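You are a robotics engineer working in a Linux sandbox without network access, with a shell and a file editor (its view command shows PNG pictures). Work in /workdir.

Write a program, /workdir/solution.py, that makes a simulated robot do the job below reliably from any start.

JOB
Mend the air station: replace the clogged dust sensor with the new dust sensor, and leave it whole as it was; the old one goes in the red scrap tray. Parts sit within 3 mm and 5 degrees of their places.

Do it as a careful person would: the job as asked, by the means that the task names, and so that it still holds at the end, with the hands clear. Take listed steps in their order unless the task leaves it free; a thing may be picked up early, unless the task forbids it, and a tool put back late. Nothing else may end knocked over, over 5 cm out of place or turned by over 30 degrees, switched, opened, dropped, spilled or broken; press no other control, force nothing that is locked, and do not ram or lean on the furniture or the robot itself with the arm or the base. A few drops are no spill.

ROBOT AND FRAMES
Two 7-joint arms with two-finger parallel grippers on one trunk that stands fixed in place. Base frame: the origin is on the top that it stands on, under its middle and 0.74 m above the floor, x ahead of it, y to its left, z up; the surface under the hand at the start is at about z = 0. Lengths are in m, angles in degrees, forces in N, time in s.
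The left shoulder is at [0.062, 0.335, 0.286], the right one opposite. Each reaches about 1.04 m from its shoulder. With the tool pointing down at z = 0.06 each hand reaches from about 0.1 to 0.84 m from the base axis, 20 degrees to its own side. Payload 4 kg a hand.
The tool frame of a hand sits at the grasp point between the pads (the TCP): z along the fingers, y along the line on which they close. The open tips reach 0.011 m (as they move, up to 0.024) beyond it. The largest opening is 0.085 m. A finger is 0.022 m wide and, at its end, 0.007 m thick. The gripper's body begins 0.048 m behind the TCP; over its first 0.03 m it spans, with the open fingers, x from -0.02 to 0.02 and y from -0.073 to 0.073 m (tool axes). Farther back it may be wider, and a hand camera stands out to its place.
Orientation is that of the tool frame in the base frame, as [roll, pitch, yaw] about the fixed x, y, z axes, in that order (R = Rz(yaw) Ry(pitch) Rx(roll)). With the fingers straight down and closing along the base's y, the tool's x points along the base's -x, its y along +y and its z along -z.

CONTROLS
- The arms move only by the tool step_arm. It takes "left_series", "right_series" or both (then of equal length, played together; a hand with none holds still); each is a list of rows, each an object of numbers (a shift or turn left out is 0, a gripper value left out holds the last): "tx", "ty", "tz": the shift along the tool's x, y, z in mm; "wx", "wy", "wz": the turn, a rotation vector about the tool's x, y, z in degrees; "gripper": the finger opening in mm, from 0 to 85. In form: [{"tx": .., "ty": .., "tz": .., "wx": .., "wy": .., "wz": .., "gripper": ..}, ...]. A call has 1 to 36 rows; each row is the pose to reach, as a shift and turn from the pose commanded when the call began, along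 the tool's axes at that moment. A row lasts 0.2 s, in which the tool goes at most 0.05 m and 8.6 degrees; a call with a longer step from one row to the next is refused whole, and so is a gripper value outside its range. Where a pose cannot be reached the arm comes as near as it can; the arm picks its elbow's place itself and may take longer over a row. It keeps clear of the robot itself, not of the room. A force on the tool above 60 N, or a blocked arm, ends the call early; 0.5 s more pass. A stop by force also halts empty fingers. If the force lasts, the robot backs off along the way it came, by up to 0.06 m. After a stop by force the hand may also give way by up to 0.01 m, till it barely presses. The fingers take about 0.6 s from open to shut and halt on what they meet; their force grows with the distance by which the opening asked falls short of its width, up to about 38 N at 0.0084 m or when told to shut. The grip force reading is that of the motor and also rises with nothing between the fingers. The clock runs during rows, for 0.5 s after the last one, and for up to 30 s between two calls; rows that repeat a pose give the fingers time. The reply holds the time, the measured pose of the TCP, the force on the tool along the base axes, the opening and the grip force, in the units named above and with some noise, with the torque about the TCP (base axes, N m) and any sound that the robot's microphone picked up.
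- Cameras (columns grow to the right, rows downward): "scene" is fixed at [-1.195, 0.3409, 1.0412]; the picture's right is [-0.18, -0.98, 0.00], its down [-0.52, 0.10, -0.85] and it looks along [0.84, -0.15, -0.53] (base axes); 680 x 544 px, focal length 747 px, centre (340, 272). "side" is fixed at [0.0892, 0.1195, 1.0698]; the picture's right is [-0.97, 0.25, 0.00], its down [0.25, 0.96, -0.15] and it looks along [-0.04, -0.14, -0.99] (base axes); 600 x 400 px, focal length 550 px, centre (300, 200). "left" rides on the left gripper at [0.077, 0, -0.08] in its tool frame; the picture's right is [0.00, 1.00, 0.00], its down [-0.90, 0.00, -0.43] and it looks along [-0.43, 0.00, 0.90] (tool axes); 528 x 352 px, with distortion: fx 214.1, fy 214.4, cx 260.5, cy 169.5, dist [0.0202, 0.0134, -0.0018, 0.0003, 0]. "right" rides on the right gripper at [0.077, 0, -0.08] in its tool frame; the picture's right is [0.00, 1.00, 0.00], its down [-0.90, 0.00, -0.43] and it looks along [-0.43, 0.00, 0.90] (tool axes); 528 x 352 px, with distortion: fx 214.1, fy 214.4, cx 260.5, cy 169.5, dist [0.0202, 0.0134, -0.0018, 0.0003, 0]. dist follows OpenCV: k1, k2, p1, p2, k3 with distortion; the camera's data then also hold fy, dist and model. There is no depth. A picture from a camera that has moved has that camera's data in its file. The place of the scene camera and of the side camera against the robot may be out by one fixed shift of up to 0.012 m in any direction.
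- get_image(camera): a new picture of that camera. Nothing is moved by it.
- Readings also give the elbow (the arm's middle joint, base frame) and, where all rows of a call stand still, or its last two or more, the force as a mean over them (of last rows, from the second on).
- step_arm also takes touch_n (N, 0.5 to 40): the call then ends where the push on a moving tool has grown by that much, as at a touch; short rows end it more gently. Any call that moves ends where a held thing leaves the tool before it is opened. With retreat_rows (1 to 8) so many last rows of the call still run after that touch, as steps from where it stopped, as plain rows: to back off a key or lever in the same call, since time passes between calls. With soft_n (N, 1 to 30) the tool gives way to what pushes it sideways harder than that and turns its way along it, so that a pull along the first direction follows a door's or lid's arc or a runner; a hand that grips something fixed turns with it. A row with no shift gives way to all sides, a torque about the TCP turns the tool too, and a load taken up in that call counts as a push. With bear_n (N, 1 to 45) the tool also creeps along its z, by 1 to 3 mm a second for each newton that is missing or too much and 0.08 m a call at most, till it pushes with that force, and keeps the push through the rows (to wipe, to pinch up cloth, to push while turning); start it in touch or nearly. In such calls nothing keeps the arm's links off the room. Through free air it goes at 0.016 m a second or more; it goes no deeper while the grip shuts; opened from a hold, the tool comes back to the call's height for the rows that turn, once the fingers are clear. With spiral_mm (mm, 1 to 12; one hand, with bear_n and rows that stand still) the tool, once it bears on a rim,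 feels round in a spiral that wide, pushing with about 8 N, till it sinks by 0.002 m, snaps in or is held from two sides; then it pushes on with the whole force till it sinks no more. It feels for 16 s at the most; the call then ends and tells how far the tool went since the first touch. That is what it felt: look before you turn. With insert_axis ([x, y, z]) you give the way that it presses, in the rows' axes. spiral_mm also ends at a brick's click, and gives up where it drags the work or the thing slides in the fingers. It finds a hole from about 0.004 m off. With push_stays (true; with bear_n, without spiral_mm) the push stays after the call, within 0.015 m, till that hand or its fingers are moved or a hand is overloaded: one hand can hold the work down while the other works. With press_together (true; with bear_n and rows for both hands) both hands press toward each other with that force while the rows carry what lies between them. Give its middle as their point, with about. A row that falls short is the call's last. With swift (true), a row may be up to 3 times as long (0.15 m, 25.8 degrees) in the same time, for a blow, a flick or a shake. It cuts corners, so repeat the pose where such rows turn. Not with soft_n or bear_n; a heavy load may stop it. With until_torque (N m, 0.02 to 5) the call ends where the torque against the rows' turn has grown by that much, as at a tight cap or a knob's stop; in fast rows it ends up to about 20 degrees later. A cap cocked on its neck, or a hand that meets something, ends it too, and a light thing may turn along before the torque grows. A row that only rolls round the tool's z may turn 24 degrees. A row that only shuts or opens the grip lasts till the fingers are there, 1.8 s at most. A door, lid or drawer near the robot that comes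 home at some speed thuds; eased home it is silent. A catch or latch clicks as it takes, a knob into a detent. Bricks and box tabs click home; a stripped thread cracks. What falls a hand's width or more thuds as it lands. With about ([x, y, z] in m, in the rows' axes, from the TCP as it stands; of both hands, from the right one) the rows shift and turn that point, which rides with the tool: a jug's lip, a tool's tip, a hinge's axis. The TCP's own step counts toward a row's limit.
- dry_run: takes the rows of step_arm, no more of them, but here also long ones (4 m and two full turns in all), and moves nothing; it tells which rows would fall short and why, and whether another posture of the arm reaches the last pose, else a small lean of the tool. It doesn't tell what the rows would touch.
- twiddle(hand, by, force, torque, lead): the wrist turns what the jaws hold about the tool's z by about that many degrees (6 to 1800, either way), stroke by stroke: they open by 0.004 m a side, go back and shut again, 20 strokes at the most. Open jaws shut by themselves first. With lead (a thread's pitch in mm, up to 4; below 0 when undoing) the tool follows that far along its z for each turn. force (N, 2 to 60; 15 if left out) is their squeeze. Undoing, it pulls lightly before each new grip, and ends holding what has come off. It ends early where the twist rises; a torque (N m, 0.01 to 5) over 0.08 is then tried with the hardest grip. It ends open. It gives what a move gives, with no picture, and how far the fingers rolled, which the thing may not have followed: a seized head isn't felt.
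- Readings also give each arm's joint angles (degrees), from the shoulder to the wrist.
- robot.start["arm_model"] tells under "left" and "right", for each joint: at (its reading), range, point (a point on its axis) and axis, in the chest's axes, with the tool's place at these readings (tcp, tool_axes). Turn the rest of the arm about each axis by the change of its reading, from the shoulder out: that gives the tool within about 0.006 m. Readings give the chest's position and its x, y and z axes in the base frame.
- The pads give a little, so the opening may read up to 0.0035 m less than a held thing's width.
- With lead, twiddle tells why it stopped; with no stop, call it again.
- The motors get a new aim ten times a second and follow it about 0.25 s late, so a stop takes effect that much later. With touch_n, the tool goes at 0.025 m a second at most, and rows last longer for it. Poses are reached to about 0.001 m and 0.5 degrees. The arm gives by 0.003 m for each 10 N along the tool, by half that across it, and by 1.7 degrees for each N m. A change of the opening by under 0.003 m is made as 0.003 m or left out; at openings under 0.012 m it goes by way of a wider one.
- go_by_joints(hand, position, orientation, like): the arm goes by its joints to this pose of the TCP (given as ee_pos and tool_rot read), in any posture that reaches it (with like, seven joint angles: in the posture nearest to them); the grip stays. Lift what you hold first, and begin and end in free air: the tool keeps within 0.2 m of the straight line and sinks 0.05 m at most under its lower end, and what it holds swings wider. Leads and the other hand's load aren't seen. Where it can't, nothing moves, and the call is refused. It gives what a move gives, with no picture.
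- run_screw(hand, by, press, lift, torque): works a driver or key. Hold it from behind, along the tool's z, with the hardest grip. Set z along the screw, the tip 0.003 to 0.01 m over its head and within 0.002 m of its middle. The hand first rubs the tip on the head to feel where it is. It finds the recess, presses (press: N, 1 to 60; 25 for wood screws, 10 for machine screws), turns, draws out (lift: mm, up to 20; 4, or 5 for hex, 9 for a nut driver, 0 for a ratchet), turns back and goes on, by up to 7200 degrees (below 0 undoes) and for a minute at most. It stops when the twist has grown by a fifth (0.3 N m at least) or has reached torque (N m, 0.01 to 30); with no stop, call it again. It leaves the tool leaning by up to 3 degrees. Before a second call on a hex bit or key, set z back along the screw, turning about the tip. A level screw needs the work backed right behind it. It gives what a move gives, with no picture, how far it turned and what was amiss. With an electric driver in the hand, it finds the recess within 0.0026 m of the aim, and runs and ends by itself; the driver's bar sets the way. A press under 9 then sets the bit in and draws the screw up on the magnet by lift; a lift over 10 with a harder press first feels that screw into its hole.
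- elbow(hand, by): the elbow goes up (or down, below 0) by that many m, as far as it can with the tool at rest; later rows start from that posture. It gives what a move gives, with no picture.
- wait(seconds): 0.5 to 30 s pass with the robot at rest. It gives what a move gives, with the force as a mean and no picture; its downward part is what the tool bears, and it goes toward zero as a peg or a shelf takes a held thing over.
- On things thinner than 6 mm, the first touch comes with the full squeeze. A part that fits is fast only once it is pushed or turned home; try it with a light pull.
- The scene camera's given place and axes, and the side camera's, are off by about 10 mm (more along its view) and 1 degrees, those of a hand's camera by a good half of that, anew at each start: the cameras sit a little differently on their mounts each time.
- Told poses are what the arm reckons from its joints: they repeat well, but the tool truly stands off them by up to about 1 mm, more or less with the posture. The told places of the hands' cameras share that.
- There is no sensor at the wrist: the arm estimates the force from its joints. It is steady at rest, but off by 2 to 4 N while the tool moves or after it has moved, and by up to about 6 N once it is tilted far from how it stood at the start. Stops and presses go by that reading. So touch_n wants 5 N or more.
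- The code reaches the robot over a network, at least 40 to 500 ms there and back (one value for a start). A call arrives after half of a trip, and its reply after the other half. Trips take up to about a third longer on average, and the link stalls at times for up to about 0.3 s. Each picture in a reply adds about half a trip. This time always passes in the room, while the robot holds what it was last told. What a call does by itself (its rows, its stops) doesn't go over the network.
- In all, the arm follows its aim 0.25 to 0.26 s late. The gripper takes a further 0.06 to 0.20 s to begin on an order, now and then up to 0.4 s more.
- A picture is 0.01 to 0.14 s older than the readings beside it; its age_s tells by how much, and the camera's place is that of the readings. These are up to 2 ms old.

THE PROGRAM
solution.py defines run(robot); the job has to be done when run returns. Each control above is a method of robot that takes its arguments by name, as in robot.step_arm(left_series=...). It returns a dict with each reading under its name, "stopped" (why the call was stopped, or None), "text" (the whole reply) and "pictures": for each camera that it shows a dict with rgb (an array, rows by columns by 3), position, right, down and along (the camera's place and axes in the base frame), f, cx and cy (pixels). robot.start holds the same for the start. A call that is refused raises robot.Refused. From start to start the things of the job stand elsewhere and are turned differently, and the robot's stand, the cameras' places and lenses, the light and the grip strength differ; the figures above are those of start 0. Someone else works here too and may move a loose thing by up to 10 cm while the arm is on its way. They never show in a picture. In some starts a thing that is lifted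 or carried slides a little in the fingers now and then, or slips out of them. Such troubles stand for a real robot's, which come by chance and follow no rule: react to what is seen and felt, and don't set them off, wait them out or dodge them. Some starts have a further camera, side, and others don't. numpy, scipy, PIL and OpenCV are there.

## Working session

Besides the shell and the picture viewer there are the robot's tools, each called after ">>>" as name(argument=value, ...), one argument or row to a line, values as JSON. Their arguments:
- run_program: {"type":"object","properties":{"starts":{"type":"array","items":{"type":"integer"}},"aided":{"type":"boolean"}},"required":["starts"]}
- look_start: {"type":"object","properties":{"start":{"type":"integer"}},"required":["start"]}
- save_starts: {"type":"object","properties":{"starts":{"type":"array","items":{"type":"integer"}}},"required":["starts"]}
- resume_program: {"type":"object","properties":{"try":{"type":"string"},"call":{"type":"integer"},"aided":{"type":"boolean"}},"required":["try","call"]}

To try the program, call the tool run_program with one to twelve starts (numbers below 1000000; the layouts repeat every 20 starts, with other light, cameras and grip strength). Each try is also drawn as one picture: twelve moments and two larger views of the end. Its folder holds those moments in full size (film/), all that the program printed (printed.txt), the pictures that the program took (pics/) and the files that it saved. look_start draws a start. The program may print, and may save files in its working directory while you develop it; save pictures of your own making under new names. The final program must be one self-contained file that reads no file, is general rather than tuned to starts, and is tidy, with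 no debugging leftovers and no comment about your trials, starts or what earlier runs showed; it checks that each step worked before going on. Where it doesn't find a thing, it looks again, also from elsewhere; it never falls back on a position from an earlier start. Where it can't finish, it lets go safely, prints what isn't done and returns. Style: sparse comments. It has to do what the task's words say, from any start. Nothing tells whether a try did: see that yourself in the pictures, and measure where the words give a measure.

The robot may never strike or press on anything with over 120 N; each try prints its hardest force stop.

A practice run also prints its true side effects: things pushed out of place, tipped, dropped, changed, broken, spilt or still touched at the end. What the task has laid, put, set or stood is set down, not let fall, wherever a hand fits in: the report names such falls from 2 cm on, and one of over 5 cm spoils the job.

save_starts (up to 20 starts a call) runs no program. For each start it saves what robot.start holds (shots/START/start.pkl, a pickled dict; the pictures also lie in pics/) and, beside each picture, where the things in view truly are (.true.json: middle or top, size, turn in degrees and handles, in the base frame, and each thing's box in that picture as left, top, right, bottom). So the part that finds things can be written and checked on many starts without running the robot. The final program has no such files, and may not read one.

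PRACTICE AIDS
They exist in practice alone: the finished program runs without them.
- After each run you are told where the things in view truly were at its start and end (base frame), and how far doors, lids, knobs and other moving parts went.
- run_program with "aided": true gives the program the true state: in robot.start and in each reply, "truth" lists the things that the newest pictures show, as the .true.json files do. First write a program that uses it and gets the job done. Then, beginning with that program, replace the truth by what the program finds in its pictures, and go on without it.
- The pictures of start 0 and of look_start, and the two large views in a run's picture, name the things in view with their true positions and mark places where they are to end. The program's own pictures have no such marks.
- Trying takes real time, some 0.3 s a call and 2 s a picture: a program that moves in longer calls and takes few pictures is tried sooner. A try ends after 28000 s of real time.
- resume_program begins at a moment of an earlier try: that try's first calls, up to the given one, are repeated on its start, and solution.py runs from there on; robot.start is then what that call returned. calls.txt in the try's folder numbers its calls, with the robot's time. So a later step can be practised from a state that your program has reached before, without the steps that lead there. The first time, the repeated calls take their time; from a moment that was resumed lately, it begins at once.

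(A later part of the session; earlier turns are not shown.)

```bash
cd /workdir && cat src/d_arms.py src/x_dev.py
```

```text
# ---------------------------------------------------------------- moving

class Trouble(Exception):
    """A step did not go as planned; the job takes stock and goes on from there."""


class Slipped(Trouble):
    """The held thing has left the fingers."""


class NoWay(Trouble):
    """No free way was found, and the hand has not moved."""


class Stuck(Trouble):
    """There is nothing left to try."""


class Load:
    """A thing in a hand, with its pose in the tool frame."""

    def __init__(self, grasp, destination):
        self.hand, self.name, self.width = grasp.hand, grasp.name, grasp.width
        self.pose = np.linalg.inv(grasp.tool)
        self.destinations = [destination] * 2

    def grasp(self):
        return Grasp(self.hand, self.name, np.linalg.inv(self.pose), self.width)


class Arms:
    def __init__(self, robot, room):
        self.robot, self.room, self.readings = robot, room, dict(robot.start)
        self.load = None
        self.heard = ""

    def call(self, control, **arguments):
        try:
            reply = getattr(self.robot, control)(**arguments)
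        except self.robot.Refused as refusal:
            raise Trouble(f"{control} was refused: {refusal}") from refusal
        self.readings.update({key: value for key, value in reply.items() if key.startswith(HANDS)})
        self.heard += str(reply.get("heard") or "")
        return reply

    def tool(self, hand):
        pose = frame(*self.readings[hand + "_ee_pos"])
        pose[:3, :3] = Rotation.from_euler("xyz", self.readings[hand + "_tool_rot"], degrees=True).as_matrix()
        return pose

    def opening(self, hand):
        return float(np.clip(self.readings[hand + "_opening"], 0, .085))

    def lift_force(self, hand):
        return self.readings[hand + "_wrist_force"][2]

    def holds(self, hand):
        return self.load is not None and self.load.hand == hand

    def load_bottom(self):
        pose = self.tool(self.load.hand) @ self.load.pose
        return pose[2, 3] - half_height(self.load.name, pose)

    def shape(self, hand):
        shape = hand_spheres(self.opening(hand))
        return np.r_[shape, load_spheres(self.load.name, self.load.pose)] if self.holds(hand) else shape

    def spheres(self, hand):
        elbow = np.array([self.readings[hand + "_elbow"]])
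        centres, radii, _ = arm_spheres(hand, self.tool(hand)[None], self.shape(hand), elbow)
        return centres[0], radii

    def solids(self):
        return self.room.solids([self.load.name] if self.load else [])

    def fingers(self, hand, opening):
        self.call("step_arm", **{hand + "_series": [{"gripper": 1000 * opening}]})

    def follow(self, hand, poses, **guard):
        """Play the poses as rows; tell whether a stop cut them short."""
        while poses:
            start, rows = self.tool(hand), []
            for pose in poses[:36]:
                step = offset(start, pose)
                if np.linalg.norm(step[3:]) > 2.6:
                    break
                values = np.r_[1000 * step[:3], np.degrees(step[3:])]
                rows.append(dict(zip(("tx", "ty", "tz", "wx", "wy", "wz"), values.tolist())))
            stopped = self.call("step_arm", **{hand + "_series": rows}, **guard)["stopped"]
            if self.holds(hand):
                self.room.pose[self.load.name] = self.tool(hand) @ self.load.pose
                if self.opening(hand) < self.load.width - .005:
                    raise Slipped(f"the {LABEL[self.load.name]} left the fingers")
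            if stopped:
                return True
            poses = poses[len(rows):]
        return False

    def straight(self, hand, goal, step=.012):
        """A free move that has to arrive; a hand that was pressing needs a second go."""
        for _ in range(3):
            stopped = self.follow(hand, line(self.tool(hand), goal, step))
            if np.linalg.norm(offset(goal, self.tool(hand))[:3]) < .002 or stopped and abs(self.lift_force(hand)) > 15:
                break
        self.check_arrival(hand, goal)

    def shift_up(self, hand, height, step=.001):
        """Change the commanded height, whether or not the hand can follow."""
        self.follow(hand, line(self.tool(hand), raised(self.tool(hand), height), step))

    def check_arrival(self, hand, goal):
        miss = offset(goal, self.tool(hand))
        if np.linalg.norm(miss[:3]) > .005 or np.linalg.norm(miss[3:]) > .05:
            raise Trouble(f"the {hand} hand did not get where it was sent")

    def rise(self, hand, height, step=.01):
        self.straight(hand, raised(self.tool(hand), height), step)

    def feel(self, hand, goal, step, force=7):
        """Move until the hand touches something; tell whether it did."""
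        return self.follow(hand, line(self.tool(hand), goal, step), touch_n=force)

    def go(self, hand, goal, lowest=.10):
        """Travel to goal, clear of the things, the trunk and the other arm."""
        if self.holds(hand):
            lowest = self.tool(hand)[2, 3] - self.load_bottom() + OVER_TABLE - .002
        for clearance in (.03, .08, .16):
            self.make_room(hand, line(self.tool(hand), goal, .04), clearance)
            way = route(self.room, hand, self.tool(hand), goal, self.shape(hand), self.solids(),
                        self.spheres(OTHER[hand]), lowest)
            if way:
                break
        else:
            raise NoWay(f"no free way for the {hand} hand")
        self.travel(hand, way)

    def swing(self, hand, goal):
        """A short move by the joints, which also sets the elbow straight up; tell whether it was made."""
        try:
            self.call("go_by_joints", hand=hand, position=goal[:3, 3].tolist(), like=posture(hand, goal[None])[0][0].tolist(),
                      orientation=Rotation.from_matrix(goal[:3, :3]).as_euler("xyz", degrees=True).tolist())
        except Trouble:
            return False
        return True

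    def elbow_astray(self, hand):
        return np.linalg.norm(posture(hand, self.tool(hand)[None])[1][0] - self.readings[hand + "_elbow"])

    def travel(self, hand, way):
        """Follow a route in stretches, raising the elbow again where the arm lets it wander.

        Where the upper arm stands upright, rows would wind the shoulder, so an empty hand goes by the joints.
        """
        empty = not self.holds(hand)
        upright = [empty and lean < 12 and pose[2, 3] > .09 for lean, pose in zip(posture(hand, np.array(way))[0][:, 1], way)]
        done = 0
        while done < len(way):
            start, end = self.tool(hand), done + 1
            while (end < min(len(way), done + (5 if upright[done] else 14)) and upright[end] == upright[done]
                   and np.linalg.norm(offset(start, way[end])[3:]) < .6):
                end += 1
            if not (upright[done] and self.swing(hand, way[end - 1])) and self.follow(hand, way[done:end]):
                self.follow(hand, line(self.tool(hand), start, .02))
                self.call("elbow", hand=hand, by=.2)
                raise Trouble(f"the {hand} hand was stopped on its way")
            pose, done = way[end - 1], end
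            was = self.elbow_astray(hand)
            if self.elbow_astray(hand) > .055 or apart(pose, self.tool(hand)) > .005:
                if not (empty and pose[2, 3] > .09 and self.swing(hand, pose)):
                    self.call("elbow", hand=hand, by=.2)
                log("   elbow", hand, empty, round(was, 3), round(self.elbow_astray(hand), 3))
        self.check_arrival(hand, way[-1])

    def make_room(self, hand, poses, clearance):
        """Park the other arm if it stands within clearance of this hand's poses."""
        idle, poses = OTHER[hand], np.array(poses)
        centres, radii, _ = arm_spheres(hand, poses, hand_spheres(.085), posture(hand, poses)[1])
        swept = centres[:, radii > .015].reshape(-1, 3), np.tile(radii[radii > .015], len(poses))
        now = arms_gap(*self.spheres(idle), *swept).min()
        if now > clearance or self.holds(idle):
            return
        spots = np.array([frame(*(SHOULDER[idle][:2] + radius * bearing), z)
                          @ pointing_down(math.degrees(math.atan2(bearing[1], bearing[0])) + turn)
                          for bearing in self.room.BEARINGS for radius in (.25, .29, .33, .38) for z in (.18, .25, .34)
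                          for turn in (-50, 0, 50)])
        shape, busy = self.shape(idle), self.spheres(hand)
        cost = self.room.cost(idle, spots, shape, [], busy)
        spots, cost = spots[cost < BARRED], cost[cost < BARRED]
        centres, radii, _ = arm_spheres(idle, spots, shape, posture(idle, spots)[1])
        gap = arms_gap(centres[:, radii > .015], radii[radii > .015], *swept).min(1)
        cost += 12 * np.clip(1 - gap / .16, 0, None) ** 2 + 2 * np.linalg.norm(spots[:, :3, 3] - self.tool(idle)[:3, 3], axis=1)
        for i in [i for i in np.argsort(cost) if gap[i] > now + .01][:5]:
            way = route(self.room, idle, self.tool(idle), spots[i], shape, self.solids(), busy, .14)
            if way:
                self.travel(idle, way)
                return


import pickle, time, traceback, sys
np.set_printoptions(suppress=True, linewidth=200, legacy='1.25')
def log(*a):
    with open('log.txt','a') as f: print(*a,file=f)
_print=print
def print(*a,**k):
    _print(*a,**k)
    if 'file' not in k: log('##',*a)
TN={'air station base':'base','air station hood':'hood','clamp bar':'bar','clogged dust sensor':'old','new dust sensor':'new','scrap tray':'tray'}
_call=Arms.call
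def _traced(s,control,**kw):
    rep=_call(s,control,**kw)
    s.count=getattr(s,'count',0)+1; s.last=rep
    h=kw.get('hand') or kw.get('camera') or ('left' if 'left_series' in kw else 'right')
    with open('trace.txt','a') as f:
        if control=='get_image': print(s.count,'image',h,file=f)
        else:
            rows=kw.get(h+'_series')
            extra=[l[:260] for l in rep['text'].split('\n') if not l.startswith(('left_','right_','time','chest')) and 'allow a turn' not in l]
            fr=sys._getframe(1); names=[]
            while fr and len(names)<5: names.append(fr.f_code.co_name); fr=fr.f_back
            print(s.count,rep.get('time'),'<'.join(n for n in names if n not in('follow','call')),h,rows and len(rows),rep[h+'_ee_pos'],rep[h+'_tool_rot'],'F',rep[h+'_wrist_force'],'op',rep[h+'_opening'],rep[h+'_gripper_force'],'oF',rep[OTHER[h]+'_wrist_force'],extra or '',file=f)
    return rep
Arms.call=_traced
_snap=Eyes.snap
def _snapped(s,hand):
    s.n=getattr(s,'n',0)+1
    pose,on,doubt,mount,missing=dict(s.room.pose),dict(s.on),s.doubt.copy(),dict(s.mount),set(s.missing)
    _snap(s,hand); rep=s.arms.last; L=s.arms.load; s.truth={}; s.notes=[]
    fr=sys._getframe(1); names=[]
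    while fr and len(names)<4: names.append(fr.f_code.co_name); fr=fr.f_back
    s.tag='<'.join(n for n in names if n not in('look','_looked','see','_look_at_load'))
    for t in rep.get('truth') or []:
        if t['name'] in TN: s.truth[TN[t['name']]]=t
    pickle.dump(dict(pic=rep['pictures'][hand],hand=hand,tag=s.tag,readings={k:v for k,v in s.arms.readings.items() if k!='pictures'},truth=rep.get('truth'),pose=pose,on=on,doubt=doubt,mount=mount,missing=missing,
        load=L and (L.hand,L.name,L.width,L.pose)),open('p%02d.pkl'%s.n,'wb'))
Eyes.snap=_snapped
_absorb=Eyes.absorb
def _absorbed(s,n,f):
    s.notes.append('%s s%.2f v%.2f c%.2f x%.0f'%(n,f.support,f.share,f.colour,s.surprise(n,f)[2])); _absorb(s,n,f)
Eyes.absorb=_absorbed
def _report(s,names,extra=''):
    o='  p%d c%d %s %s | '%(s.n,s.arms.count,s.hand[0],s.tag)+'; '.join(s.notes)
    for n in dict.fromkeys(names+([s.arms.load.name] if s.arms.load else [])):
        if n in s.truth:
            t=s.truth[n]; p=s.room.pose[n]; e=p[:3,3]-t['centre']+[0,0,.018*(n=='base')]
            o+=' |%s %s %.1f t%s'%(n,np.round(1000*e,1),wrap(yaw_of(p)-t['yaw'],180),t.get('tilt'))
    log(o,'u%.1f'%(1000*s.unsure(s.hand)),extra,s.missing or '')
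_look=Eyes.look
def _looked(s,hand,wanted=()):
    c=s.changes; t=time.process_time(); r=_look(s,hand,wanted); t=time.process_time()-t
    _report(s,list(wanted)[:1],('CHANGE ' if s.changes!=c else '')+('%.1fs'%t if t>1 else '')); return r
Eyes.look=_looked
_lal=Eyes.look_at_load
def _look_at_load(s): _lal(s); _report(s,[])
Eyes.look_at_load=_look_at_load
def run(robot):
    try: Job(robot).run()
    except Exception: traceback.print_exc(file=sys.stdout)
```

```bash
cd /workdir && cat src/e_job.py
```

```text
# ---------------------------------------------------------------- the job

class Job:
    STEPS, TROUBLES = 120, 24
    NUDGES = ((0, 0), (0, 0), (1, 0), (-1, 0), (0, 1), (0, -1), (1, 1), (-1, -1), (1, -1), (-1, 1), (2, 0), (-2, 0))
    VANTAGES = ((.25, 0), (.12, -.15), (.12, .15), (.38, -.15), (.38, .15), (.25, -.28), (.25, .28), (.48, 0))

    def __init__(self, robot):
        self.room = Room([robot.start[hand + key] for hand in HANDS for key in ("_ee_pos", "_elbow")])
        self.arms = Arms(robot, self.room)
        self.eyes = Eyes(self.arms, self.room)
        self.calibrated = set()
        self.latched = True
        self.grasp = None
        self.failed_grasps, self.failed_holds, self.relays = [], [], []

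    # -- looking

    def watch_from(self, hand, tools, target):
        """Take the hand to the handiest pose, turned like one of tools, that shows target."""
        views, effort = (np.concatenate(part) for part in zip(*(view_poses(tool, target) for tool in tools)))
        cost = effort + self.room.cost(hand, views, self.arms.shape(hand), self.arms.solids())
        cost += 60 * self.arms.holds(hand) * (views[:, 2, 3] - views[:, 2, 3].min())
        if cost.min() > BARRED:
            return False
        self.arms.go(hand, views[cost.argmin()])
        return True

    def overlook(self, hand, target, height, turns=(-30, 0, 30), leans=(0, -12, -24)):
        toward = target[:2] - SHOULDER[hand][:2]
        heading = math.degrees(math.atan2(toward[1], toward[0]))
        tools = [frame(z=height) @ pointing_down(heading + turn, lean) for turn in turns for lean in leans]
        try:
            return self.watch_from(hand, tools, target)
        except NoWay:
            return False

    def see(self, hand, name=None):
        """Look, closely at the named thing; tell whether everything is where it was thought to be."""
        changes = self.eyes.changes
        seen = self.eyes.look(hand, [name] if name else [])
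        if name and name not in seen:
            self.eyes.lose(name)
            raise Trouble(f"the {LABEL[name]} is not to be seen where it was")
        return self.eyes.changes == changes

    def survey(self):
        for hand in HANDS:
            self.eyes.look(hand, SIZE)
        for hand in HANDS:
            if self.overlook(hand, np.array([.25, 0, 0]), .24, leans=(-12,)):
                self.eyes.look(hand, SIZE)

    def search(self, name):
        """Look for a thing round where it was last, then all over the table."""
        views = []
        if name not in self.eyes.unseen:
            last = self.room.pose[name][:3, 3]
            hands = sorted(HANDS, key=lambda hand: np.linalg.norm(self.arms.tool(hand)[:3, 3] - last))
            views = [(hand, last, height, turns) for hand in hands
                     for height, turns in ((.06, range(-90, 91, 30)), (.15, (-70, -40)), (.15, (70, 40)))]
        views += [(hand, np.array([x, y, 0]), .19, (-40, 0, 40)) for x, y in self.VANTAGES for hand in HANDS]
        for hand, target, height, turns in views:
            if self.overlook(hand, target, height, turns):
                self.arms.fingers(hand, .085)
                if name in self.eyes.look(hand, [name]):
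                    return
        raise Stuck(f"the {LABEL[name]} is nowhere to be found")

    def calibrate(self, hand):
        """Learn how the hand's camera sits from views of the station from several sides."""
        for turns, height in (((-95, -75, -55), .08), ((-10, 10), .17), ((95, 75, 55), .08), ((-35, -25), .06), ((35, 25), .06)):
            if hand in self.calibrated or self.eyes.unsure(hand) < .00105:
                break
            if self.overlook(hand, self.room.pose["base"][:3, 3], height, turns, (0, -12, 12)):
                self.see(hand, "base")
        self.calibrated.add(hand)

    # -- choosing

    def goals(self, name, destination):
        """The poses in which a thing may end on the base or in the tray."""
        anchor, pose = self.room.pose[destination], self.room.pose[name]
        if destination == "tray":
            lie = levelled(pose).T
            floor = TRAY_FLOOR - SIZE["tray"][2] / 2
            return [anchor @ frame(z=floor + half_height(name, lie), yaw=yaw) @ lie for yaw in range(0, 360, 30)]
        seats = [anchor @ frame(z=SEAT[name], yaw=yaw) for yaw in (0, 180)]
        return seats if name == "new" else seats[:1]

    def plan_goal(self, grasp, destination):
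        if destination is None:
            return best_spot(self.room, grasp)
        return best_goal(self.room, grasp, self.goals(grasp.name, destination))

    def mistrust(self, grasp):
        return 5 * sum((other.hand, other.name) == (grasp.hand, grasp.name)
                       and np.linalg.norm(offset(other.tool, grasp.tool)[3:]) < .2 for other in self.failed_grasps)

    def plan_transfer(self, name, destination):
        """The cheapest grasp that serves both for taking and for putting, as (cost, grasp)."""
        best, pose = (BARRED, None), self.room.pose[name]
        options = grasps(self.room, name, name not in self.eyes.on and (destination != "base" or tilt_of(pose) > 3))
        for grasp in options:
            grasp.cost += 1.5 * (grasp.hand not in self.calibrated) + self.mistrust(grasp)

        def at_least(grasp):
            return grasp.cost + (0 if destination else (ways_down(grasp, pose) or [(BARRED,)])[0][0])

        for grasp in sorted(options, key=at_least)[:60 if destination else 14]:
            if at_least(grasp) + .3 < best[0]:
                best = min(best, (grasp.cost + self.plan_goal(grasp, destination)[0], grasp), key=lambda option: option[0])
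        return best

    # -- taking

    def reach(self, grasp):
        """Look at the thing and come down round it; tell whether all was still as the grasp was planned for."""
        arms, room, hand, name = self.arms, self.room, grasp.hand, grasp.name
        changes, self.grasp = self.eyes.changes, grasp
        self.calibrate(hand)
        if self.eyes.changes != changes:
            return False
        arms.fingers(hand, grasp.approach)
        if self.watch_from(hand, [room.pose[name] @ grasp.tool], room.pose[name][:3, 3]) and not self.see(hand, name):
            return False
        arms.go(hand, backed(room.pose[name] @ grasp.tool, .045), 0)
        if not self.see(hand, name):
            return False
        target = room.pose[name] @ grasp.tool
        arms.straight(hand, backed(target, .034))
        if arms.feel(hand, target, .003) and arms.tool(hand)[2, 3] > target[2, 3] + .003:
            raise Trouble(f"the fingers met something above the {LABEL[name]}")
        return True

    def close_on(self, grasp):
        self.arms.fingers(grasp.hand, 0)
        if abs(self.arms.opening(grasp.hand) - grasp.width + .001) > .004:
            raise Trouble(f"the fingers did not close on the {LABEL[grasp.name]}")

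    def take_up(self, grasp, destination):
        self.arms.load = Load(grasp, destination)
        self.eyes.detach(grasp.name)

    def lift(self):
        """Raise the load just clear of what it lay on."""
        arms, hand = self.arms, self.arms.load.hand
        clear = OVER_STATION if self.over_station(arms.load.name, .004) else OVER_TABLE
        if arms.load_bottom() < clear - .012:
            arms.rise(hand, .008, .002)
        if arms.load_bottom() < clear - .002:
            arms.rise(hand, clear - arms.load_bottom(), .008)

    def over_station(self, name, margin):
        points = place(self.room.pose[name], load_spheres(name, np.eye(4))[:, :3])
        return box_distance(points, self.room.pose["base"], SIZE["base"] + [0, 0, 1]).min() < margin

    def transfer(self, name, destination):
        """Take a thing to the base, to the tray or (None) to a free spot on the table."""
        if quarter_turns(name, self.room.pose[name]) or destination == "base" and tilt_of(self.room.pose[name]) > 8:
            destination = None
        cost, grasp = self.plan_transfer(name, destination)
        if cost > 8 and destination and (grasp is None or self.relays.count(name) < 2):
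            relay_cost, relay = self.plan_transfer(name, None)
            if relay_cost + 3 < cost:
                grasp, destination = relay, None
                self.relays.append(name)
        log("transfer", name, destination, round(cost, 1), grasp and (grasp.hand, grasp.width, round(180 - tilt_of(grasp.tool))))
        if grasp is None:
            self.eyes.lose(name)
            raise Trouble(f"found no way to take the {LABEL[name]}")
        if self.reach(grasp):
            self.close_on(grasp)
            self.take_up(grasp, destination)

    # -- putting

    def put(self):
        """Bring the load to where it is meant to go; after two failures, to a free spot on the table."""
        load = self.arms.load
        hand, name = load.hand, load.name
        destination = load.destinations.pop() if load.destinations else None
        self.lift()
        for _ in range(5):
            cost, goal = self.plan_goal(load.grasp(), destination)
            if cost > BARRED:
                raise Trouble(f"found no way to put the {LABEL[name]} down")
            local = goal if destination is None else np.linalg.inv(self.room.pose[destination]) @ goal
            if self.hover(local, destination):
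                break
        else:
            raise Trouble(f"found no steady place for the {LABEL[name]}")
        if destination == "base":
            self.seat(local)
        else:
            self.set_down(hand)
        self.let_go(destination, self.aim_at(local, destination))

    def aim_at(self, local, destination):
        return local if destination is None else self.room.pose[destination] @ local

    def tool_for(self, local, destination):
        return self.aim_at(local, destination) @ np.linalg.inv(self.arms.load.pose)

    def hover(self, local, destination):
        """Carry the load over its goal; tell whether the goal is still good."""
        arms, load, goal = self.arms, self.arms.load, self.aim_at(local, destination)
        rise = (OVER_STATION if destination == "base" else OVER_TABLE) - goal[2, 3] + half_height(load.name, goal)
        if self.watch_from(load.hand, [raised(self.tool_for(local, destination), rise - .05)], goal[:3, 3]):
            if not self.see(load.hand, destination):
                return False
        arms.go(load.hand, raised(self.tool_for(local, destination), rise))
        return self.see(load.hand, destination if destination == "base" else None)

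    def set_down(self, hand):
        """Lower the load straight down until it bears."""
        arms, name = self.arms, self.arms.load.name
        if not arms.feel(hand, raised(arms.tool(hand), .016 - arms.load_bottom()), .003):
            arms.feel(hand, raised(arms.tool(hand), -.03), .001)
        log("set down", name, round(arms.load_bottom(), 4))
        if arms.load_bottom() > .014:
            raise Trouble(f"the {LABEL[name]} met something on its way down")

    def seat(self, local):
        """Lower the load into its place on the base, trying a little to each side if it lands on a rim."""
        arms, hand, name = self.arms, self.arms.load.hand, self.arms.load.name
        rim, play = {"hood": (.003, .0032), "bar": (.011, .002), "new": (.006, .0019)}[name]
        if not self.eyes.load_seen:
            raise Trouble(f"cannot see how the {LABEL[name]} sits in the fingers")
        for dx, dy in self.NUDGES:
            target = self.tool_for(local @ frame(.0008 * dx, .0008 * dy), "base")
            arms.straight(hand, raised(target, max(arms.tool(hand)[2, 3] - target[2, 3], rim + .005)), .002)
            if arms.tool(hand)[2, 3] < target[2, 3] + rim + .011 or not arms.feel(hand, raised(target, rim + .008), .003):
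                arms.feel(hand, raised(target, -.01), .001)
            self.eyes.look_at_load()
            miss = offset(self.aim_at(local, "base"), self.room.pose[name])
            log("seat", name, dx, dy, np.round(1000 * miss[:3], 1), np.round(np.degrees(miss[3:]), 1), round(1000 * (arms.tool(hand)[2, 3] - target[2, 3]), 1), arms.lift_force(hand), self.eyes.load_seen)
            if miss[2] < play and np.linalg.norm(miss[:2]) < .003 and (name != "hood" or self.push_home(hand)):
                return
            arms.rise(hand, max(rim - miss[2], 0) + .008, .002)
            self.lift()
            if not self.see(hand, "base"):
                break
        raise Trouble(f"the {LABEL[name]} would not go into its place")

    def push_home(self, hand):
        """Press the hood down until its catches are heard to take."""
        arms = self.arms
        arms.heard = ""
        for _ in range(8):
            if "snap" not in arms.heard and arms.lift_force(hand) < 42:
                arms.shift_up(hand, -.003)
        log("push", arms.lift_force(hand), arms.heard)
        self.latched = "snap" in arms.heard
        arms.shift_up(hand, max(arms.lift_force(hand), 0) / 3500, .002)
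        return self.latched

    def let_go(self, destination, goal):
        """Open the fingers, draw back and see that the thing lies as it should."""
        arms, load = self.arms, self.arms.load
        arms.load = None
        arms.fingers(load.hand, load.grasp().release)
        if destination != "base":
            goal = frame(*(self.room.pose[load.name] - goal)[:2, 3]) @ goal
        self.eyes.attach(load.name, destination, goal)
        arms.straight(load.hand, backed(arms.tool(load.hand), .045), .01)
        self.eyes.confirm(load.hand, load.name)
        self.grasp = None

    # -- the hood

    def open_station(self):
        """Hold the base down with one hand and pull the hood off with the other."""
        arms, room = self.arms, self.room
        plans = sorted(plan_opening(room), key=lambda plan: plan[0] + sum(
            8 * (hand == plan[1].hand and np.linalg.norm(spot - plan[2][2]) < .02) for hand, spot in self.failed_holds))
        if not plans:
            raise Stuck("found no way to get both hands to the station")
        grasp = plans[0][1]
        puller, holder = grasp.hand, OTHER[grasp.hand]
        grasp.approach = grasp.width + .012
        if not self.reach(grasp):
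            return
        self.close_on(grasp)
        for cost, _, (press, opening, point, _) in (plan for plan in plans if plan[1] is grasp):
            log("open", round(cost, 1), grasp.hand, opening, point)
            self.failed_holds.append((puller, point))
            target = room.pose["base"] @ press
            ready, *_, over, _ = hold_approach(target)
            way = route(room, holder, arms.tool(holder), ready, hand_spheres(opening), room.solids(), arms.spheres(puller), .10)
            if way and cost < plans[0][0] + 10:
                break
        else:
            raise NoWay("no free way for the holding hand")
        arms.fingers(holder, opening)
        arms.travel(holder, way)
        try:
            arms.feel(holder, over, .004)
            arms.check_arrival(holder, over)
            self.hold_down(holder, target)
            self.pull(grasp)
        finally:
            if apart(arms.tool(holder), over) < .006:
                arms.straight(holder, over)
            arms.straight(holder, ready)
        self.failed_holds.pop()
        self.take_up(grasp, None)
        arms.make_room(puller, [arms.tool(puller), raised(arms.tool(puller), .1)], .16)

    def hold_down(self, holder, target):
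        arms = self.arms
        idle = arms.lift_force(holder)
        touched = arms.feel(holder, raised(target, -.012), .0012)
        log("hold", touched, round(arms.tool(holder)[2, 3] - target[2, 3], 4), arms.lift_force(holder))
        if not touched or not -.006 < arms.tool(holder)[2, 3] - target[2, 3] < .003:
            raise Trouble("the holding hand missed the base's ledge")
        for _ in range(4):
            if arms.lift_force(holder) - idle < 14:
                arms.shift_up(holder, -.004, .002)

    def pull(self, grasp):
        """Draw the hood up a little at a time until its catches are heard to let go."""
        arms, start = self.arms, self.arms.tool(grasp.hand)
        arms.heard = ""
        for _ in range(5):
            arms.shift_up(grasp.hand, .003)
            log("pull", round(arms.tool(grasp.hand)[2, 3] - start[2, 3], 4), arms.lift_force(grasp.hand), arms.lift_force(OTHER[grasp.hand]), arms.heard)
            if "pop" in arms.heard or not self.latched:
                self.latched = False
                return
        arms.feel(grasp.hand, start, .001)
        raise Trouble("the hood did not come off")

    # -- the order of things

    def left_to_do(self):
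        on = self.eyes.on
        goals = ((on.get("old") == "tray", "the clogged sensor is not in the scrap tray"),
                 (on.get("new") == "base", "the new sensor is not in its socket"),
                 (on.get("bar") == "base", "the clamp bar is not on its posts"),
                 (on.get("hood") == "base" and self.latched, "the hood is not snapped on"))
        return [words for done, words in goals if not done]

    def advance(self):
        """Do the next thing that the state of the work calls for; tell whether the job is done."""
        eyes, on = self.eyes, self.eyes.on
        missing = [name for name in SIZE if name in eyes.missing]
        in_the_way = [name for name in SEAT if name not in on and not missing and self.over_station(name, 0)]
        if self.arms.load:
            self.put()
        elif missing:
            self.search(missing[0])
        elif not self.left_to_do():
            return self.inspect()
        elif in_the_way:
            self.transfer(in_the_way[0], "tray" if in_the_way[0] == "old" else None)
        elif "old" not in on:
            self.transfer("old", "tray")
        elif on.get("hood") == "base":
            self.open_station()
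        elif on.get("new") != "base" and on.get("bar") == "base":
            self.transfer("bar", None)
        elif on["old"] == "base":
            self.transfer("old", "tray")
        else:
            self.transfer(next(name for name in ("new", "bar", "hood") if on.get(name) != "base"), "base")
        return False

    def inspect(self):
        """Look the finished work over from above, which also leaves the hands clear of it."""
        hand = self.eyes.hand
        for name in ("old", "hood"):
            target = self.room.pose[name][:3, 3]
            for hand in (hand, OTHER[hand]):
                if self.overlook(hand, target, .12, range(-90, 91, 30)):
                    self.eyes.confirm(hand, name)
                    break
        return not self.left_to_do() and not self.eyes.missing

    def recover(self, trouble):
        """Get the hands free and see how things stand."""
        arms, eyes = self.arms, self.eyes
        if self.grasp and not isinstance(trouble, Slipped):
            self.failed_grasps.append(self.grasp)
        grasp, self.grasp = self.grasp, None
        if arms.load and arms.opening(arms.load.hand) < arms.load.width - .005:
            name, arms.load = arms.load.name, None
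            eyes.lose(name)
        if arms.load:
            self.lift()
        for hand in HANDS:
            if not arms.holds(hand) and lowest_tip(arms.tool(hand), arms.opening(hand)) < .065:
                if grasp and grasp.hand == hand and arms.opening(hand) > .003:
                    arms.fingers(hand, min(max(grasp.approach, arms.opening(hand) + .004), .085))
                arms.straight(hand, backed(arms.tool(hand), .075 - lowest_tip(arms.tool(hand), arms.opening(hand))), .006)
        if grasp and not arms.load:
            arms.fingers(grasp.hand, .085)
            eyes.look(grasp.hand, [grasp.name])

    def give_up(self):
        """Set down whatever is held, gently, and lift the hands."""
        arms = self.arms
        with contextlib.suppress(Trouble):
            if arms.load:
                arms.feel(arms.load.hand, raised(arms.tool(arms.load.hand), -arms.load_bottom() - .01), .002)
        with contextlib.suppress(Trouble):
            if arms.load:
                load, arms.load = arms.load, None
                arms.fingers(load.hand, load.grasp().release)
        for hand in HANDS:
            with contextlib.suppress(Trouble):
                if arms.tool(hand)[2, 3] < .12:
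                    arms.straight(hand, backed(arms.tool(hand), .12 - arms.tool(hand)[2, 3]), .008)

    def run(self):
        step, troubles = self.survey, 0
        for _ in range(self.STEPS):
            try:
                if step():
                    print("The air station is mended.")
                    return
                step = self.advance
            except Trouble as trouble:
                print(f"Trouble: {trouble}.")
                troubles += 1
                if isinstance(trouble, Stuck) or troubles > self.TROUBLES:
                    break
                step = functools.partial(self.recover, trouble)
        self.give_up()
        print("Not done: " + "; ".join(self.left_to_do() or ["the last look did not bear the work out"]) + ".")


def run(robot):
    Job(robot).run()
```

```bash
cd /workdir && cat src/c_vision.py
```

```text
# ---------------------------------------------------------------- pictures

LIGHT, WARM, BLUE, GREEN, RED, OCHRE = range(6)
CHANNELS = np.array([(.33, .34, .33), (1, 0, -1), (-1, 0, 1), (-.5, 1, -.5), (1, -1, 0), (0, 1, -1)], np.float32)
FAINTEST = np.array([.012, .004, .012, .005, .012, .003])
GAMMA = 1.4
# Ranges of brightness and of the warm, green and red channels relative to it.
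TINT = {"base": ((.1, 1.2), (-.35, .08), (.09, .6), (-.8, -.08)), "hood": ((.4, 9), (.045, .24), (-.02, .06), (0, .13)),
        "bar": ((.2, 9), (.6, 3), (-.22, .06), (.3, 1.1)), "old": ((.15, 1.6), (.18, .75), (-.2, .07), (.06, .55)),
        "new": ((.2, 9), (-1.4, -.4), (-.12, .12), (-.8, -.18)), "tray": ((.12, 9), (.5, 3), (-2, -.24), (.5, 3))}


def spread(*sigmas):
    """A covariance from three deviations in mm and three in degrees."""
    return np.diag(np.r_[np.array(sigmas[:3]) / 1000, np.radians(sigmas[3:])] ** 2)


def carried(pose):
    """The matrix that takes a small motion from a frame at pose into the outer frame."""
    turn = pose[:3, :3]
    return np.block([[turn, np.cross(pose[:3, 3], turn.T).T], [np.zeros((3, 3)), turn]])


class Picture:
    """A picture, balanced so that the table is grey and of brightness one."""

    def __init__(self, shot):
        self.told = frame(*shot["position"])
        self.told[:3, :3] = np.array([shot["right"], shot["down"], shot["along"]]).T
        self.focal = np.array([shot["f"], shot.get("fy", shot["f"])])
        self.centre = np.array([shot["cx"], shot["cy"]])
        self.lens = np.array(shot.get("dist", np.zeros(5)), float)
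        rgb = np.asarray(shot["rgb"], np.float32)
        self.extent = np.array(rgb.shape[1::-1])
        few = cv2.blur(rgb, (5, 5))[:260:3, ::3].reshape(-1, 3)
        plain = few[(few.mean(1) > 45) & (np.ptp(few, axis=1) < .3 * few.mean(1))]
        plain = plain if len(plain) > 100 else few + 1
        grey = np.median(plain / plain.mean(1, keepdims=True), 0) * np.median(plain.mean(1))
        rgb = (rgb / grey).astype(np.float32)
        soft = [cv2.GaussianBlur(rgb @ weights, (0, 0), .7 if i == LIGHT else .9) for i, weights in enumerate(CHANNELS)]
        self.layers = [cv2.GaussianBlur(rgb ** GAMMA @ weights, (0, 0), .7 if i == LIGHT else .9)
                       for i, weights in enumerate(CHANNELS)]
        self.slopes = np.array([cv2.Sobel(layer, -1, 1, 0) + 1j * cv2.Sobel(layer, -1, 0, 1) for layer in soft]) / 8
        self.noise = np.median(np.abs(self.slopes[:, :260:2, ::2]), (1, 2)) / 1.18
        self.faintest = np.maximum(2.2 * self.noise, FAINTEST)
        self.light = cv2.GaussianBlur(soft[LIGHT], (0, 0), 1)
        self.tints = [self.light] + [cv2.GaussianBlur(soft[i], (0, 0), 1) / (self.light + .05) for i in (WARM, GREEN, RED)]

    def tinted(self, ranges):
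        return np.all([(low < tint) & (tint < high) for tint, (low, high) in zip(self.tints, ranges)], 0).astype(np.uint8)

    def ray(self, pixel):
        matrix = np.array([[self.focal[0], 0, self.centre[0]], [0, self.focal[1], self.centre[1]], [0, 0, 1]])
        return np.r_[cv2.undistortPoints(np.array([[pixel]], float), matrix, self.lens).ravel(), 1]

    def project(self, points):
        """Pixels of points given in the camera's frame."""
        depth = np.maximum(points[..., 2], .005)
        x, y = np.clip(points[..., 0] / depth, -3, 3), np.clip(points[..., 1] / depth, -3, 3)
        k1, k2, p1, p2, k3 = self.lens
        r = x * x + y * y
        bulge = 1 + r * (k1 + r * (k2 + r * k3))
        bent = [x * bulge + 2 * p1 * x * y + p2 * (r + 2 * x * x), y * bulge + p1 * (r + 2 * y * y) + 2 * p2 * x * y]
        return np.stack(bent, -1) * self.focal + self.centre

    def shows(self, points, blocks):
        """Which points (camera frame) lie in the picture and not behind one of the blocks."""
        pixels = self.project(points)
        seen = (points[:, 2] > .02) & (pixels > 4).all(1) & (pixels < self.extent - [5, 20]).all(1)
        poses, halves = np.array([pose for pose, _ in blocks]), np.array([size for _, size in blocks])[:, None] / 2
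        eye = -poses[:, None, :3, 3] @ poses[:, :3, :3]
        rays = (points[seen] * (1 - .002 / points[seen, 2:])) @ poses[:, :3, :3] + 1e-12
        near, far = (-halves - eye) / rays, (halves - eye) / rays
        enter, leave = np.minimum(near, far).max(2), np.maximum(near, far).min(2)
        seen[seen] = ~((enter < leave) & (enter > 0) & (enter < 1)).any(0)
        return seen

    def read(self, layer, pixels):
        return map_coordinates(layer, np.moveaxis(pixels[..., ::-1], -1, 0), float, order=1, mode="nearest")


# ---------------------------------------------------------------- what the things look like
# An edge is a row of: point (3), direction along it (3), direction in which its channel falls (3), channel, weight.

def straight_mark(start, end, count, falling, channel, weight):
    start, end = np.array(start, float), np.array(end, float)
    points = start + (np.arange(count)[:, None] + .5) / count * (end - start)
    return np.c_[points / 1000, np.tile([*(end - start), *falling, channel, weight], (count, 1))]


def round_mark(centre, radius, count, sense, channel, weight):
    angles = np.arange(count) * 2 * np.pi / count
    out = np.stack([np.cos(angles), np.sin(angles), 0 * angles], 1)
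    return np.c_[(centre + radius * out) / 1000, np.cross([0, 0, 1], out), sense * out, np.tile([channel, weight], (count, 1))]


SLOTS = 4.79 * np.arange(-5, 6)
MARKS = {
    "base": [round_mark((s * 39, s * 16, 15.7), 2.75, 8, 1, LIGHT, .8) for s in (-1, 1)]
    + [round_mark((s * 33, 0, 42.3), 1.5, 6, 1, LIGHT, .8) for s in (-1, 1)]
    + [straight_mark((-10.5, 10 * s + 2.1 * t, 9), (10.5, 10 * s + 2.1 * t, 9), 7, (0, t, 0), WARM, .7)
       for s in (-1, 1) for t in (-1, 1)],
    "hood": [straight_mark((x + 1.06 * s, -15, 20.45), (x + 1.06 * s, 15, 20.45), 3, (-s, 0, 0), LIGHT, 1) for x in SLOTS for s in (-1, 1)]
    + [straight_mark((x - 1, 17.95 * s, 20.45), (x + 1, 17.95 * s, 20.45), 1, (0, -s, 0), LIGHT, 1) for x in SLOTS for s in (-1, 1)],
    "bar": [round_mark((s * 33, 0, 5), 3.33, 8, -1, WARM, .8) for s in (-1, 1)],
    "new": [round_mark((0, 0, 11), 13, 20, -1, BLUE, 1), round_mark((0, 0, 11), 4.4, 8, 1, LIGHT, .8)],
    "old": [], "tray": []}
# Rounded boxes as they appear: height of the middle, size, radii of level and upright edges (mm), channel, weight.
BODIES = {"base": [(7.5, (95.8, 52, 3), 2.3, 2, GREEN, .8), (0, (132.1, 80.4, 12), 1.8, 2, LIGHT, -.6)],
          "hood": [(0, (100.7, 56.8, 40.9), 2.3, 4.2, WARM, .7)], "bar": [(0, (82.15, 16.15, 10), 0, 2, WARM, 1)],
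          "new": [(0, (44.2, 34.05, 22), 1.2, .8, BLUE, 1)], "old": [(0, (44.2, 34.05, 22), 1.2, .8, OCHRE, .6)],
          "tray": [(0, (90, 72, 22), 1, 5, RED, .6)]}


def outline(eye, top, height, size, level_radius, upright_radius, channel, weight):
    """The edges along a rounded box's silhouette; a negative weight means a box darker than its ground.

    Given the axis that points up, the sides count as shaded: the top's rim shows, and a narrow side doesn't.
    """
    half, eye = np.array(size) / 2, 1000 * eye - [0, 0, height]
    rows = []
    for k, s, t in itertools.product(range(3), (-1, 1), (-1, 1)):
        i, j = (k + 1) % 3, (k + 2) % 3
        facing = [axis for axis, side in ((i, s), (j, t)) if side * eye[axis] > half[axis]]
        radius = upright_radius if k == 2 else level_radius
        along, corner = np.eye(3)[k], s * np.eye(3)[i] + t * np.eye(3)[j]
        middle, reach = corner * (half - radius), half[k] - (level_radius if k == 2 else upright_radius) - 1
        if len(facing) == 2 and top in facing:
            middle, out = middle + .7 * radius * corner, corner * (1 - 2 * np.eye(3)[top])
        elif len(facing) == 1:
            out = np.cross(along, middle - eye)
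            out *= np.sign(out @ corner) / np.linalg.norm(out)
            middle, side = middle + radius * out, facing[0]
            if top not in (None, side) and size[top] * (abs(eye[side]) - half[side]) < .024 * eye @ eye:
                continue
        else:
            continue
        if reach > 2:
            middle[2] += height
            rows.append(straight_mark(middle - reach * along, middle + reach * along, round(min(reach / 1.5, 18)),
                                      np.sign(weight) * out, channel, abs(weight) * (1 if len(facing) == 1 else .7)))
    return rows


class Edges:
    """The edges that a thing at this pose in the camera's frame should show."""

    def __init__(self, picture, name, pose, blocks):
        eye = np.linalg.inv(pose)[:3, 3]
        rows = [mark for mark in MARKS[name] if eye[2] - mark[0, 2] > .3 * np.linalg.norm(eye)]
        top = None if name in ("base", "hood") else int(np.abs(picture.told[2, :3] @ pose[:3, :3]).argmax())
        rows = np.vstack(rows + [part for body in BODIES[name] for part in outline(eye, top, *body)] + [np.zeros((0, 11))])
        points = place(pose, rows[:, :3])
        keep = picture.shows(points, blocks)
        self.share = keep.mean() if len(keep) else 0.
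        self.rows, points = rows[keep], points[keep]
        self.channel, self.weight = self.rows[:, 9].astype(int), self.rows[:, 10]
        self.pixels = picture.project(points)
        moved = picture.project(points[:, None] + 1e-5 * pose[:3, :3].T) - self.pixels[:, None]
        by_shift = np.swapaxes(moved, 1, 2) * 1e5
        self.jacobian = np.concatenate([by_shift, np.cross(self.rows[:, None, :3], by_shift)], 2)
        along = np.einsum("nij,nj->ni", by_shift, self.rows[:, 3:6])
        self.along = along / np.linalg.norm(along, axis=1, keepdims=True)
        self.normal = self.along[:, ::-1] * [1, -1]
        self.normal *= np.sign(np.einsum("ni,nij,nj->n", self.normal, by_shift, self.rows[:, 6:9]))[:, None]

    def agreement(self, picture, steps):
        """How well the picture bears the edges out after each of these small motions."""
        width, height = picture.extent
        moved = (steps.astype(np.float32) @ self.jacobian.reshape(-1, 6).T.astype(np.float32)).reshape(len(steps), -1, 2)
        pixels = np.rint(moved + self.pixels.astype(np.float32)).astype(np.int32)
        index = (self.channel * height + pixels[..., 1].clip(0, height - 1)) * width + pixels[..., 0].clip(0, width - 1)
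        facing = -(self.normal @ [1, -1j]) / (2.5 * picture.faintest[self.channel])
        fall = (picture.slopes.ravel()[index] * facing.astype(np.complex64)).real
        return (fall / (1 + np.abs(fall))).clip(-.2) @ self.weight / self.weight.sum()

    def misses(self, picture, reach):
        """How far along its normal each edge is found, in pixels, and how surely (0 if not at all)."""
        steps = np.arange(-6, 6.1, .5)
        pixels = (self.pixels[:, None, None] + steps[:, None, None] * self.normal[:, None, None]
                  + np.array([-.7, .7])[:, None] * self.along[:, None, None])
        profile = np.zeros(pixels.shape[:2])
        for channel in set(self.channel):
            profile[self.channel == channel] = picture.read(picture.layers[channel], pixels[self.channel == channel]).mean(2)
        fall = (profile[:, :-4] + profile[:, 1:-3] - profile[:, 3:-1] - profile[:, 4:]) / 3
        fall /= GAMMA * np.maximum(picture.read(picture.light, self.pixels), .1)[:, None] ** (GAMMA - 1)
        left, middle, right = fall[:, :-2], fall[:, 1:-1], fall[:, 2:]
        peaks = (middle >= left) & (middle > right) & (middle > picture.faintest[self.channel, None])
        where = steps[3:-3] + .25 * (left - right) / np.minimum(left + right - 2 * middle, -1e-9) * peaks
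        pick = np.arange(len(fall)), (peaks * middle * np.exp(-.5 * (where / reach) ** 2)).argmax(1)
        blur = 1.5 * picture.noise[self.channel] / np.maximum(middle[pick], 1e-6)
        return where[pick], peaks[pick] / np.hypot(.3 / self.weight, blur)


def search(picture, name, pose, doubt, blocks, count=5000):
    """The best of many poses drawn round pose, with its agreement."""
    edges = Edges(picture, name, pose, blocks)
    if len(edges.rows) < 12:
        return -1., pose
    dice, root = np.random.default_rng(0), np.linalg.cholesky(doubt)
    draws = dice.normal(size=(count, 6)) * dice.uniform(.2, 1.2, (count, 1))
    for scatter in (.25, .1, .04, 0):
        scores = edges.agreement(picture, draws @ root.T) - .004 * (draws ** 2).sum(1)
        order = np.argsort(-scores)[:max(count // 150, 6)]
        best, draws = draws[order[0]], np.repeat(draws[order], 20, 0)
        draws += scatter * dice.normal(size=draws.shape) * (np.arange(len(draws)) % 20 > 0)[:, None]
    return scores[order[0]], pose @ motion(root @ best)


class Fit:
    """A thing's pose in the camera's frame, drawn onto the picture's edges, and how well it suits them."""

    def __init__(self, picture, name, start, doubt, blocks):
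        self.pose, self.support, self.evidence, self.share, self.colour = start, 0., 0., 0., 0.
        stiffness = np.linalg.inv(doubt)
        for reach in (2.2, 1.6, 1.2, 1.2):
            edges = Edges(picture, name, self.pose, blocks)
            if len(edges.rows) < 12:
                return
            miss, sureness = edges.misses(picture, reach)
            rows = np.einsum("ni,nij->nj", edges.normal, edges.jacobian)
            step, back = np.zeros(6), offset(self.pose, start)
            for scale in (reach, .6 * reach, .5 * reach):
                weights = sureness ** 2 / (1 + ((miss - rows @ step) / scale) ** 2) ** 2 / 3
                information, pull = rows.T * weights @ rows, rows.T * weights @ miss
                step = np.linalg.solve(information + stiffness, pull + stiffness @ back)
            self.pose = self.pose @ motion(step)
        self.doubt = np.linalg.inv(information + np.linalg.inv(spread(50, 50, 50, 40, 40, 40)))
        self.rest = self.doubt @ (pull - information @ step)
        self.support = np.average((np.abs(miss - rows @ step) < 1.1) & (sureness > 0), weights=edges.weight)
        self.evidence = (self.support - .5) * edges.weight.sum()
        self.share, self.colour = edges.share, colour_share(picture, name, self.pose, blocks)

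    def sound(self, support, share, colour):
        return self.support > support and self.share > share and self.colour > colour


def colour_share(picture, name, pose, blocks):
    """How much of a thing's visible faces has its colour; one if next to nothing of them shows."""
    height, size = BODIES[name][0][:2]
    eye, steps = np.linalg.inv(pose)[:3, 3], (-.86, -.7, -.35, 0, .35, .7, .86)
    faces = [np.roll([np.sign(eye[k]), u, v], k) for k in range(3) for u in steps for v in steps
             if abs(eye[k]) - size[k] / 2000 > .3 * np.linalg.norm(eye) and max(abs(u), abs(v)) > .8]
    points = place(pose, (np.reshape(faces, (-1, 3)) * size / 2 + [0, 0, height]) / 1000)
    points = points[picture.shows(points, blocks)]
    return picture.read(picture.tinted(TINT[name]), picture.project(points)).mean() if len(points) > 4 else 1.
```

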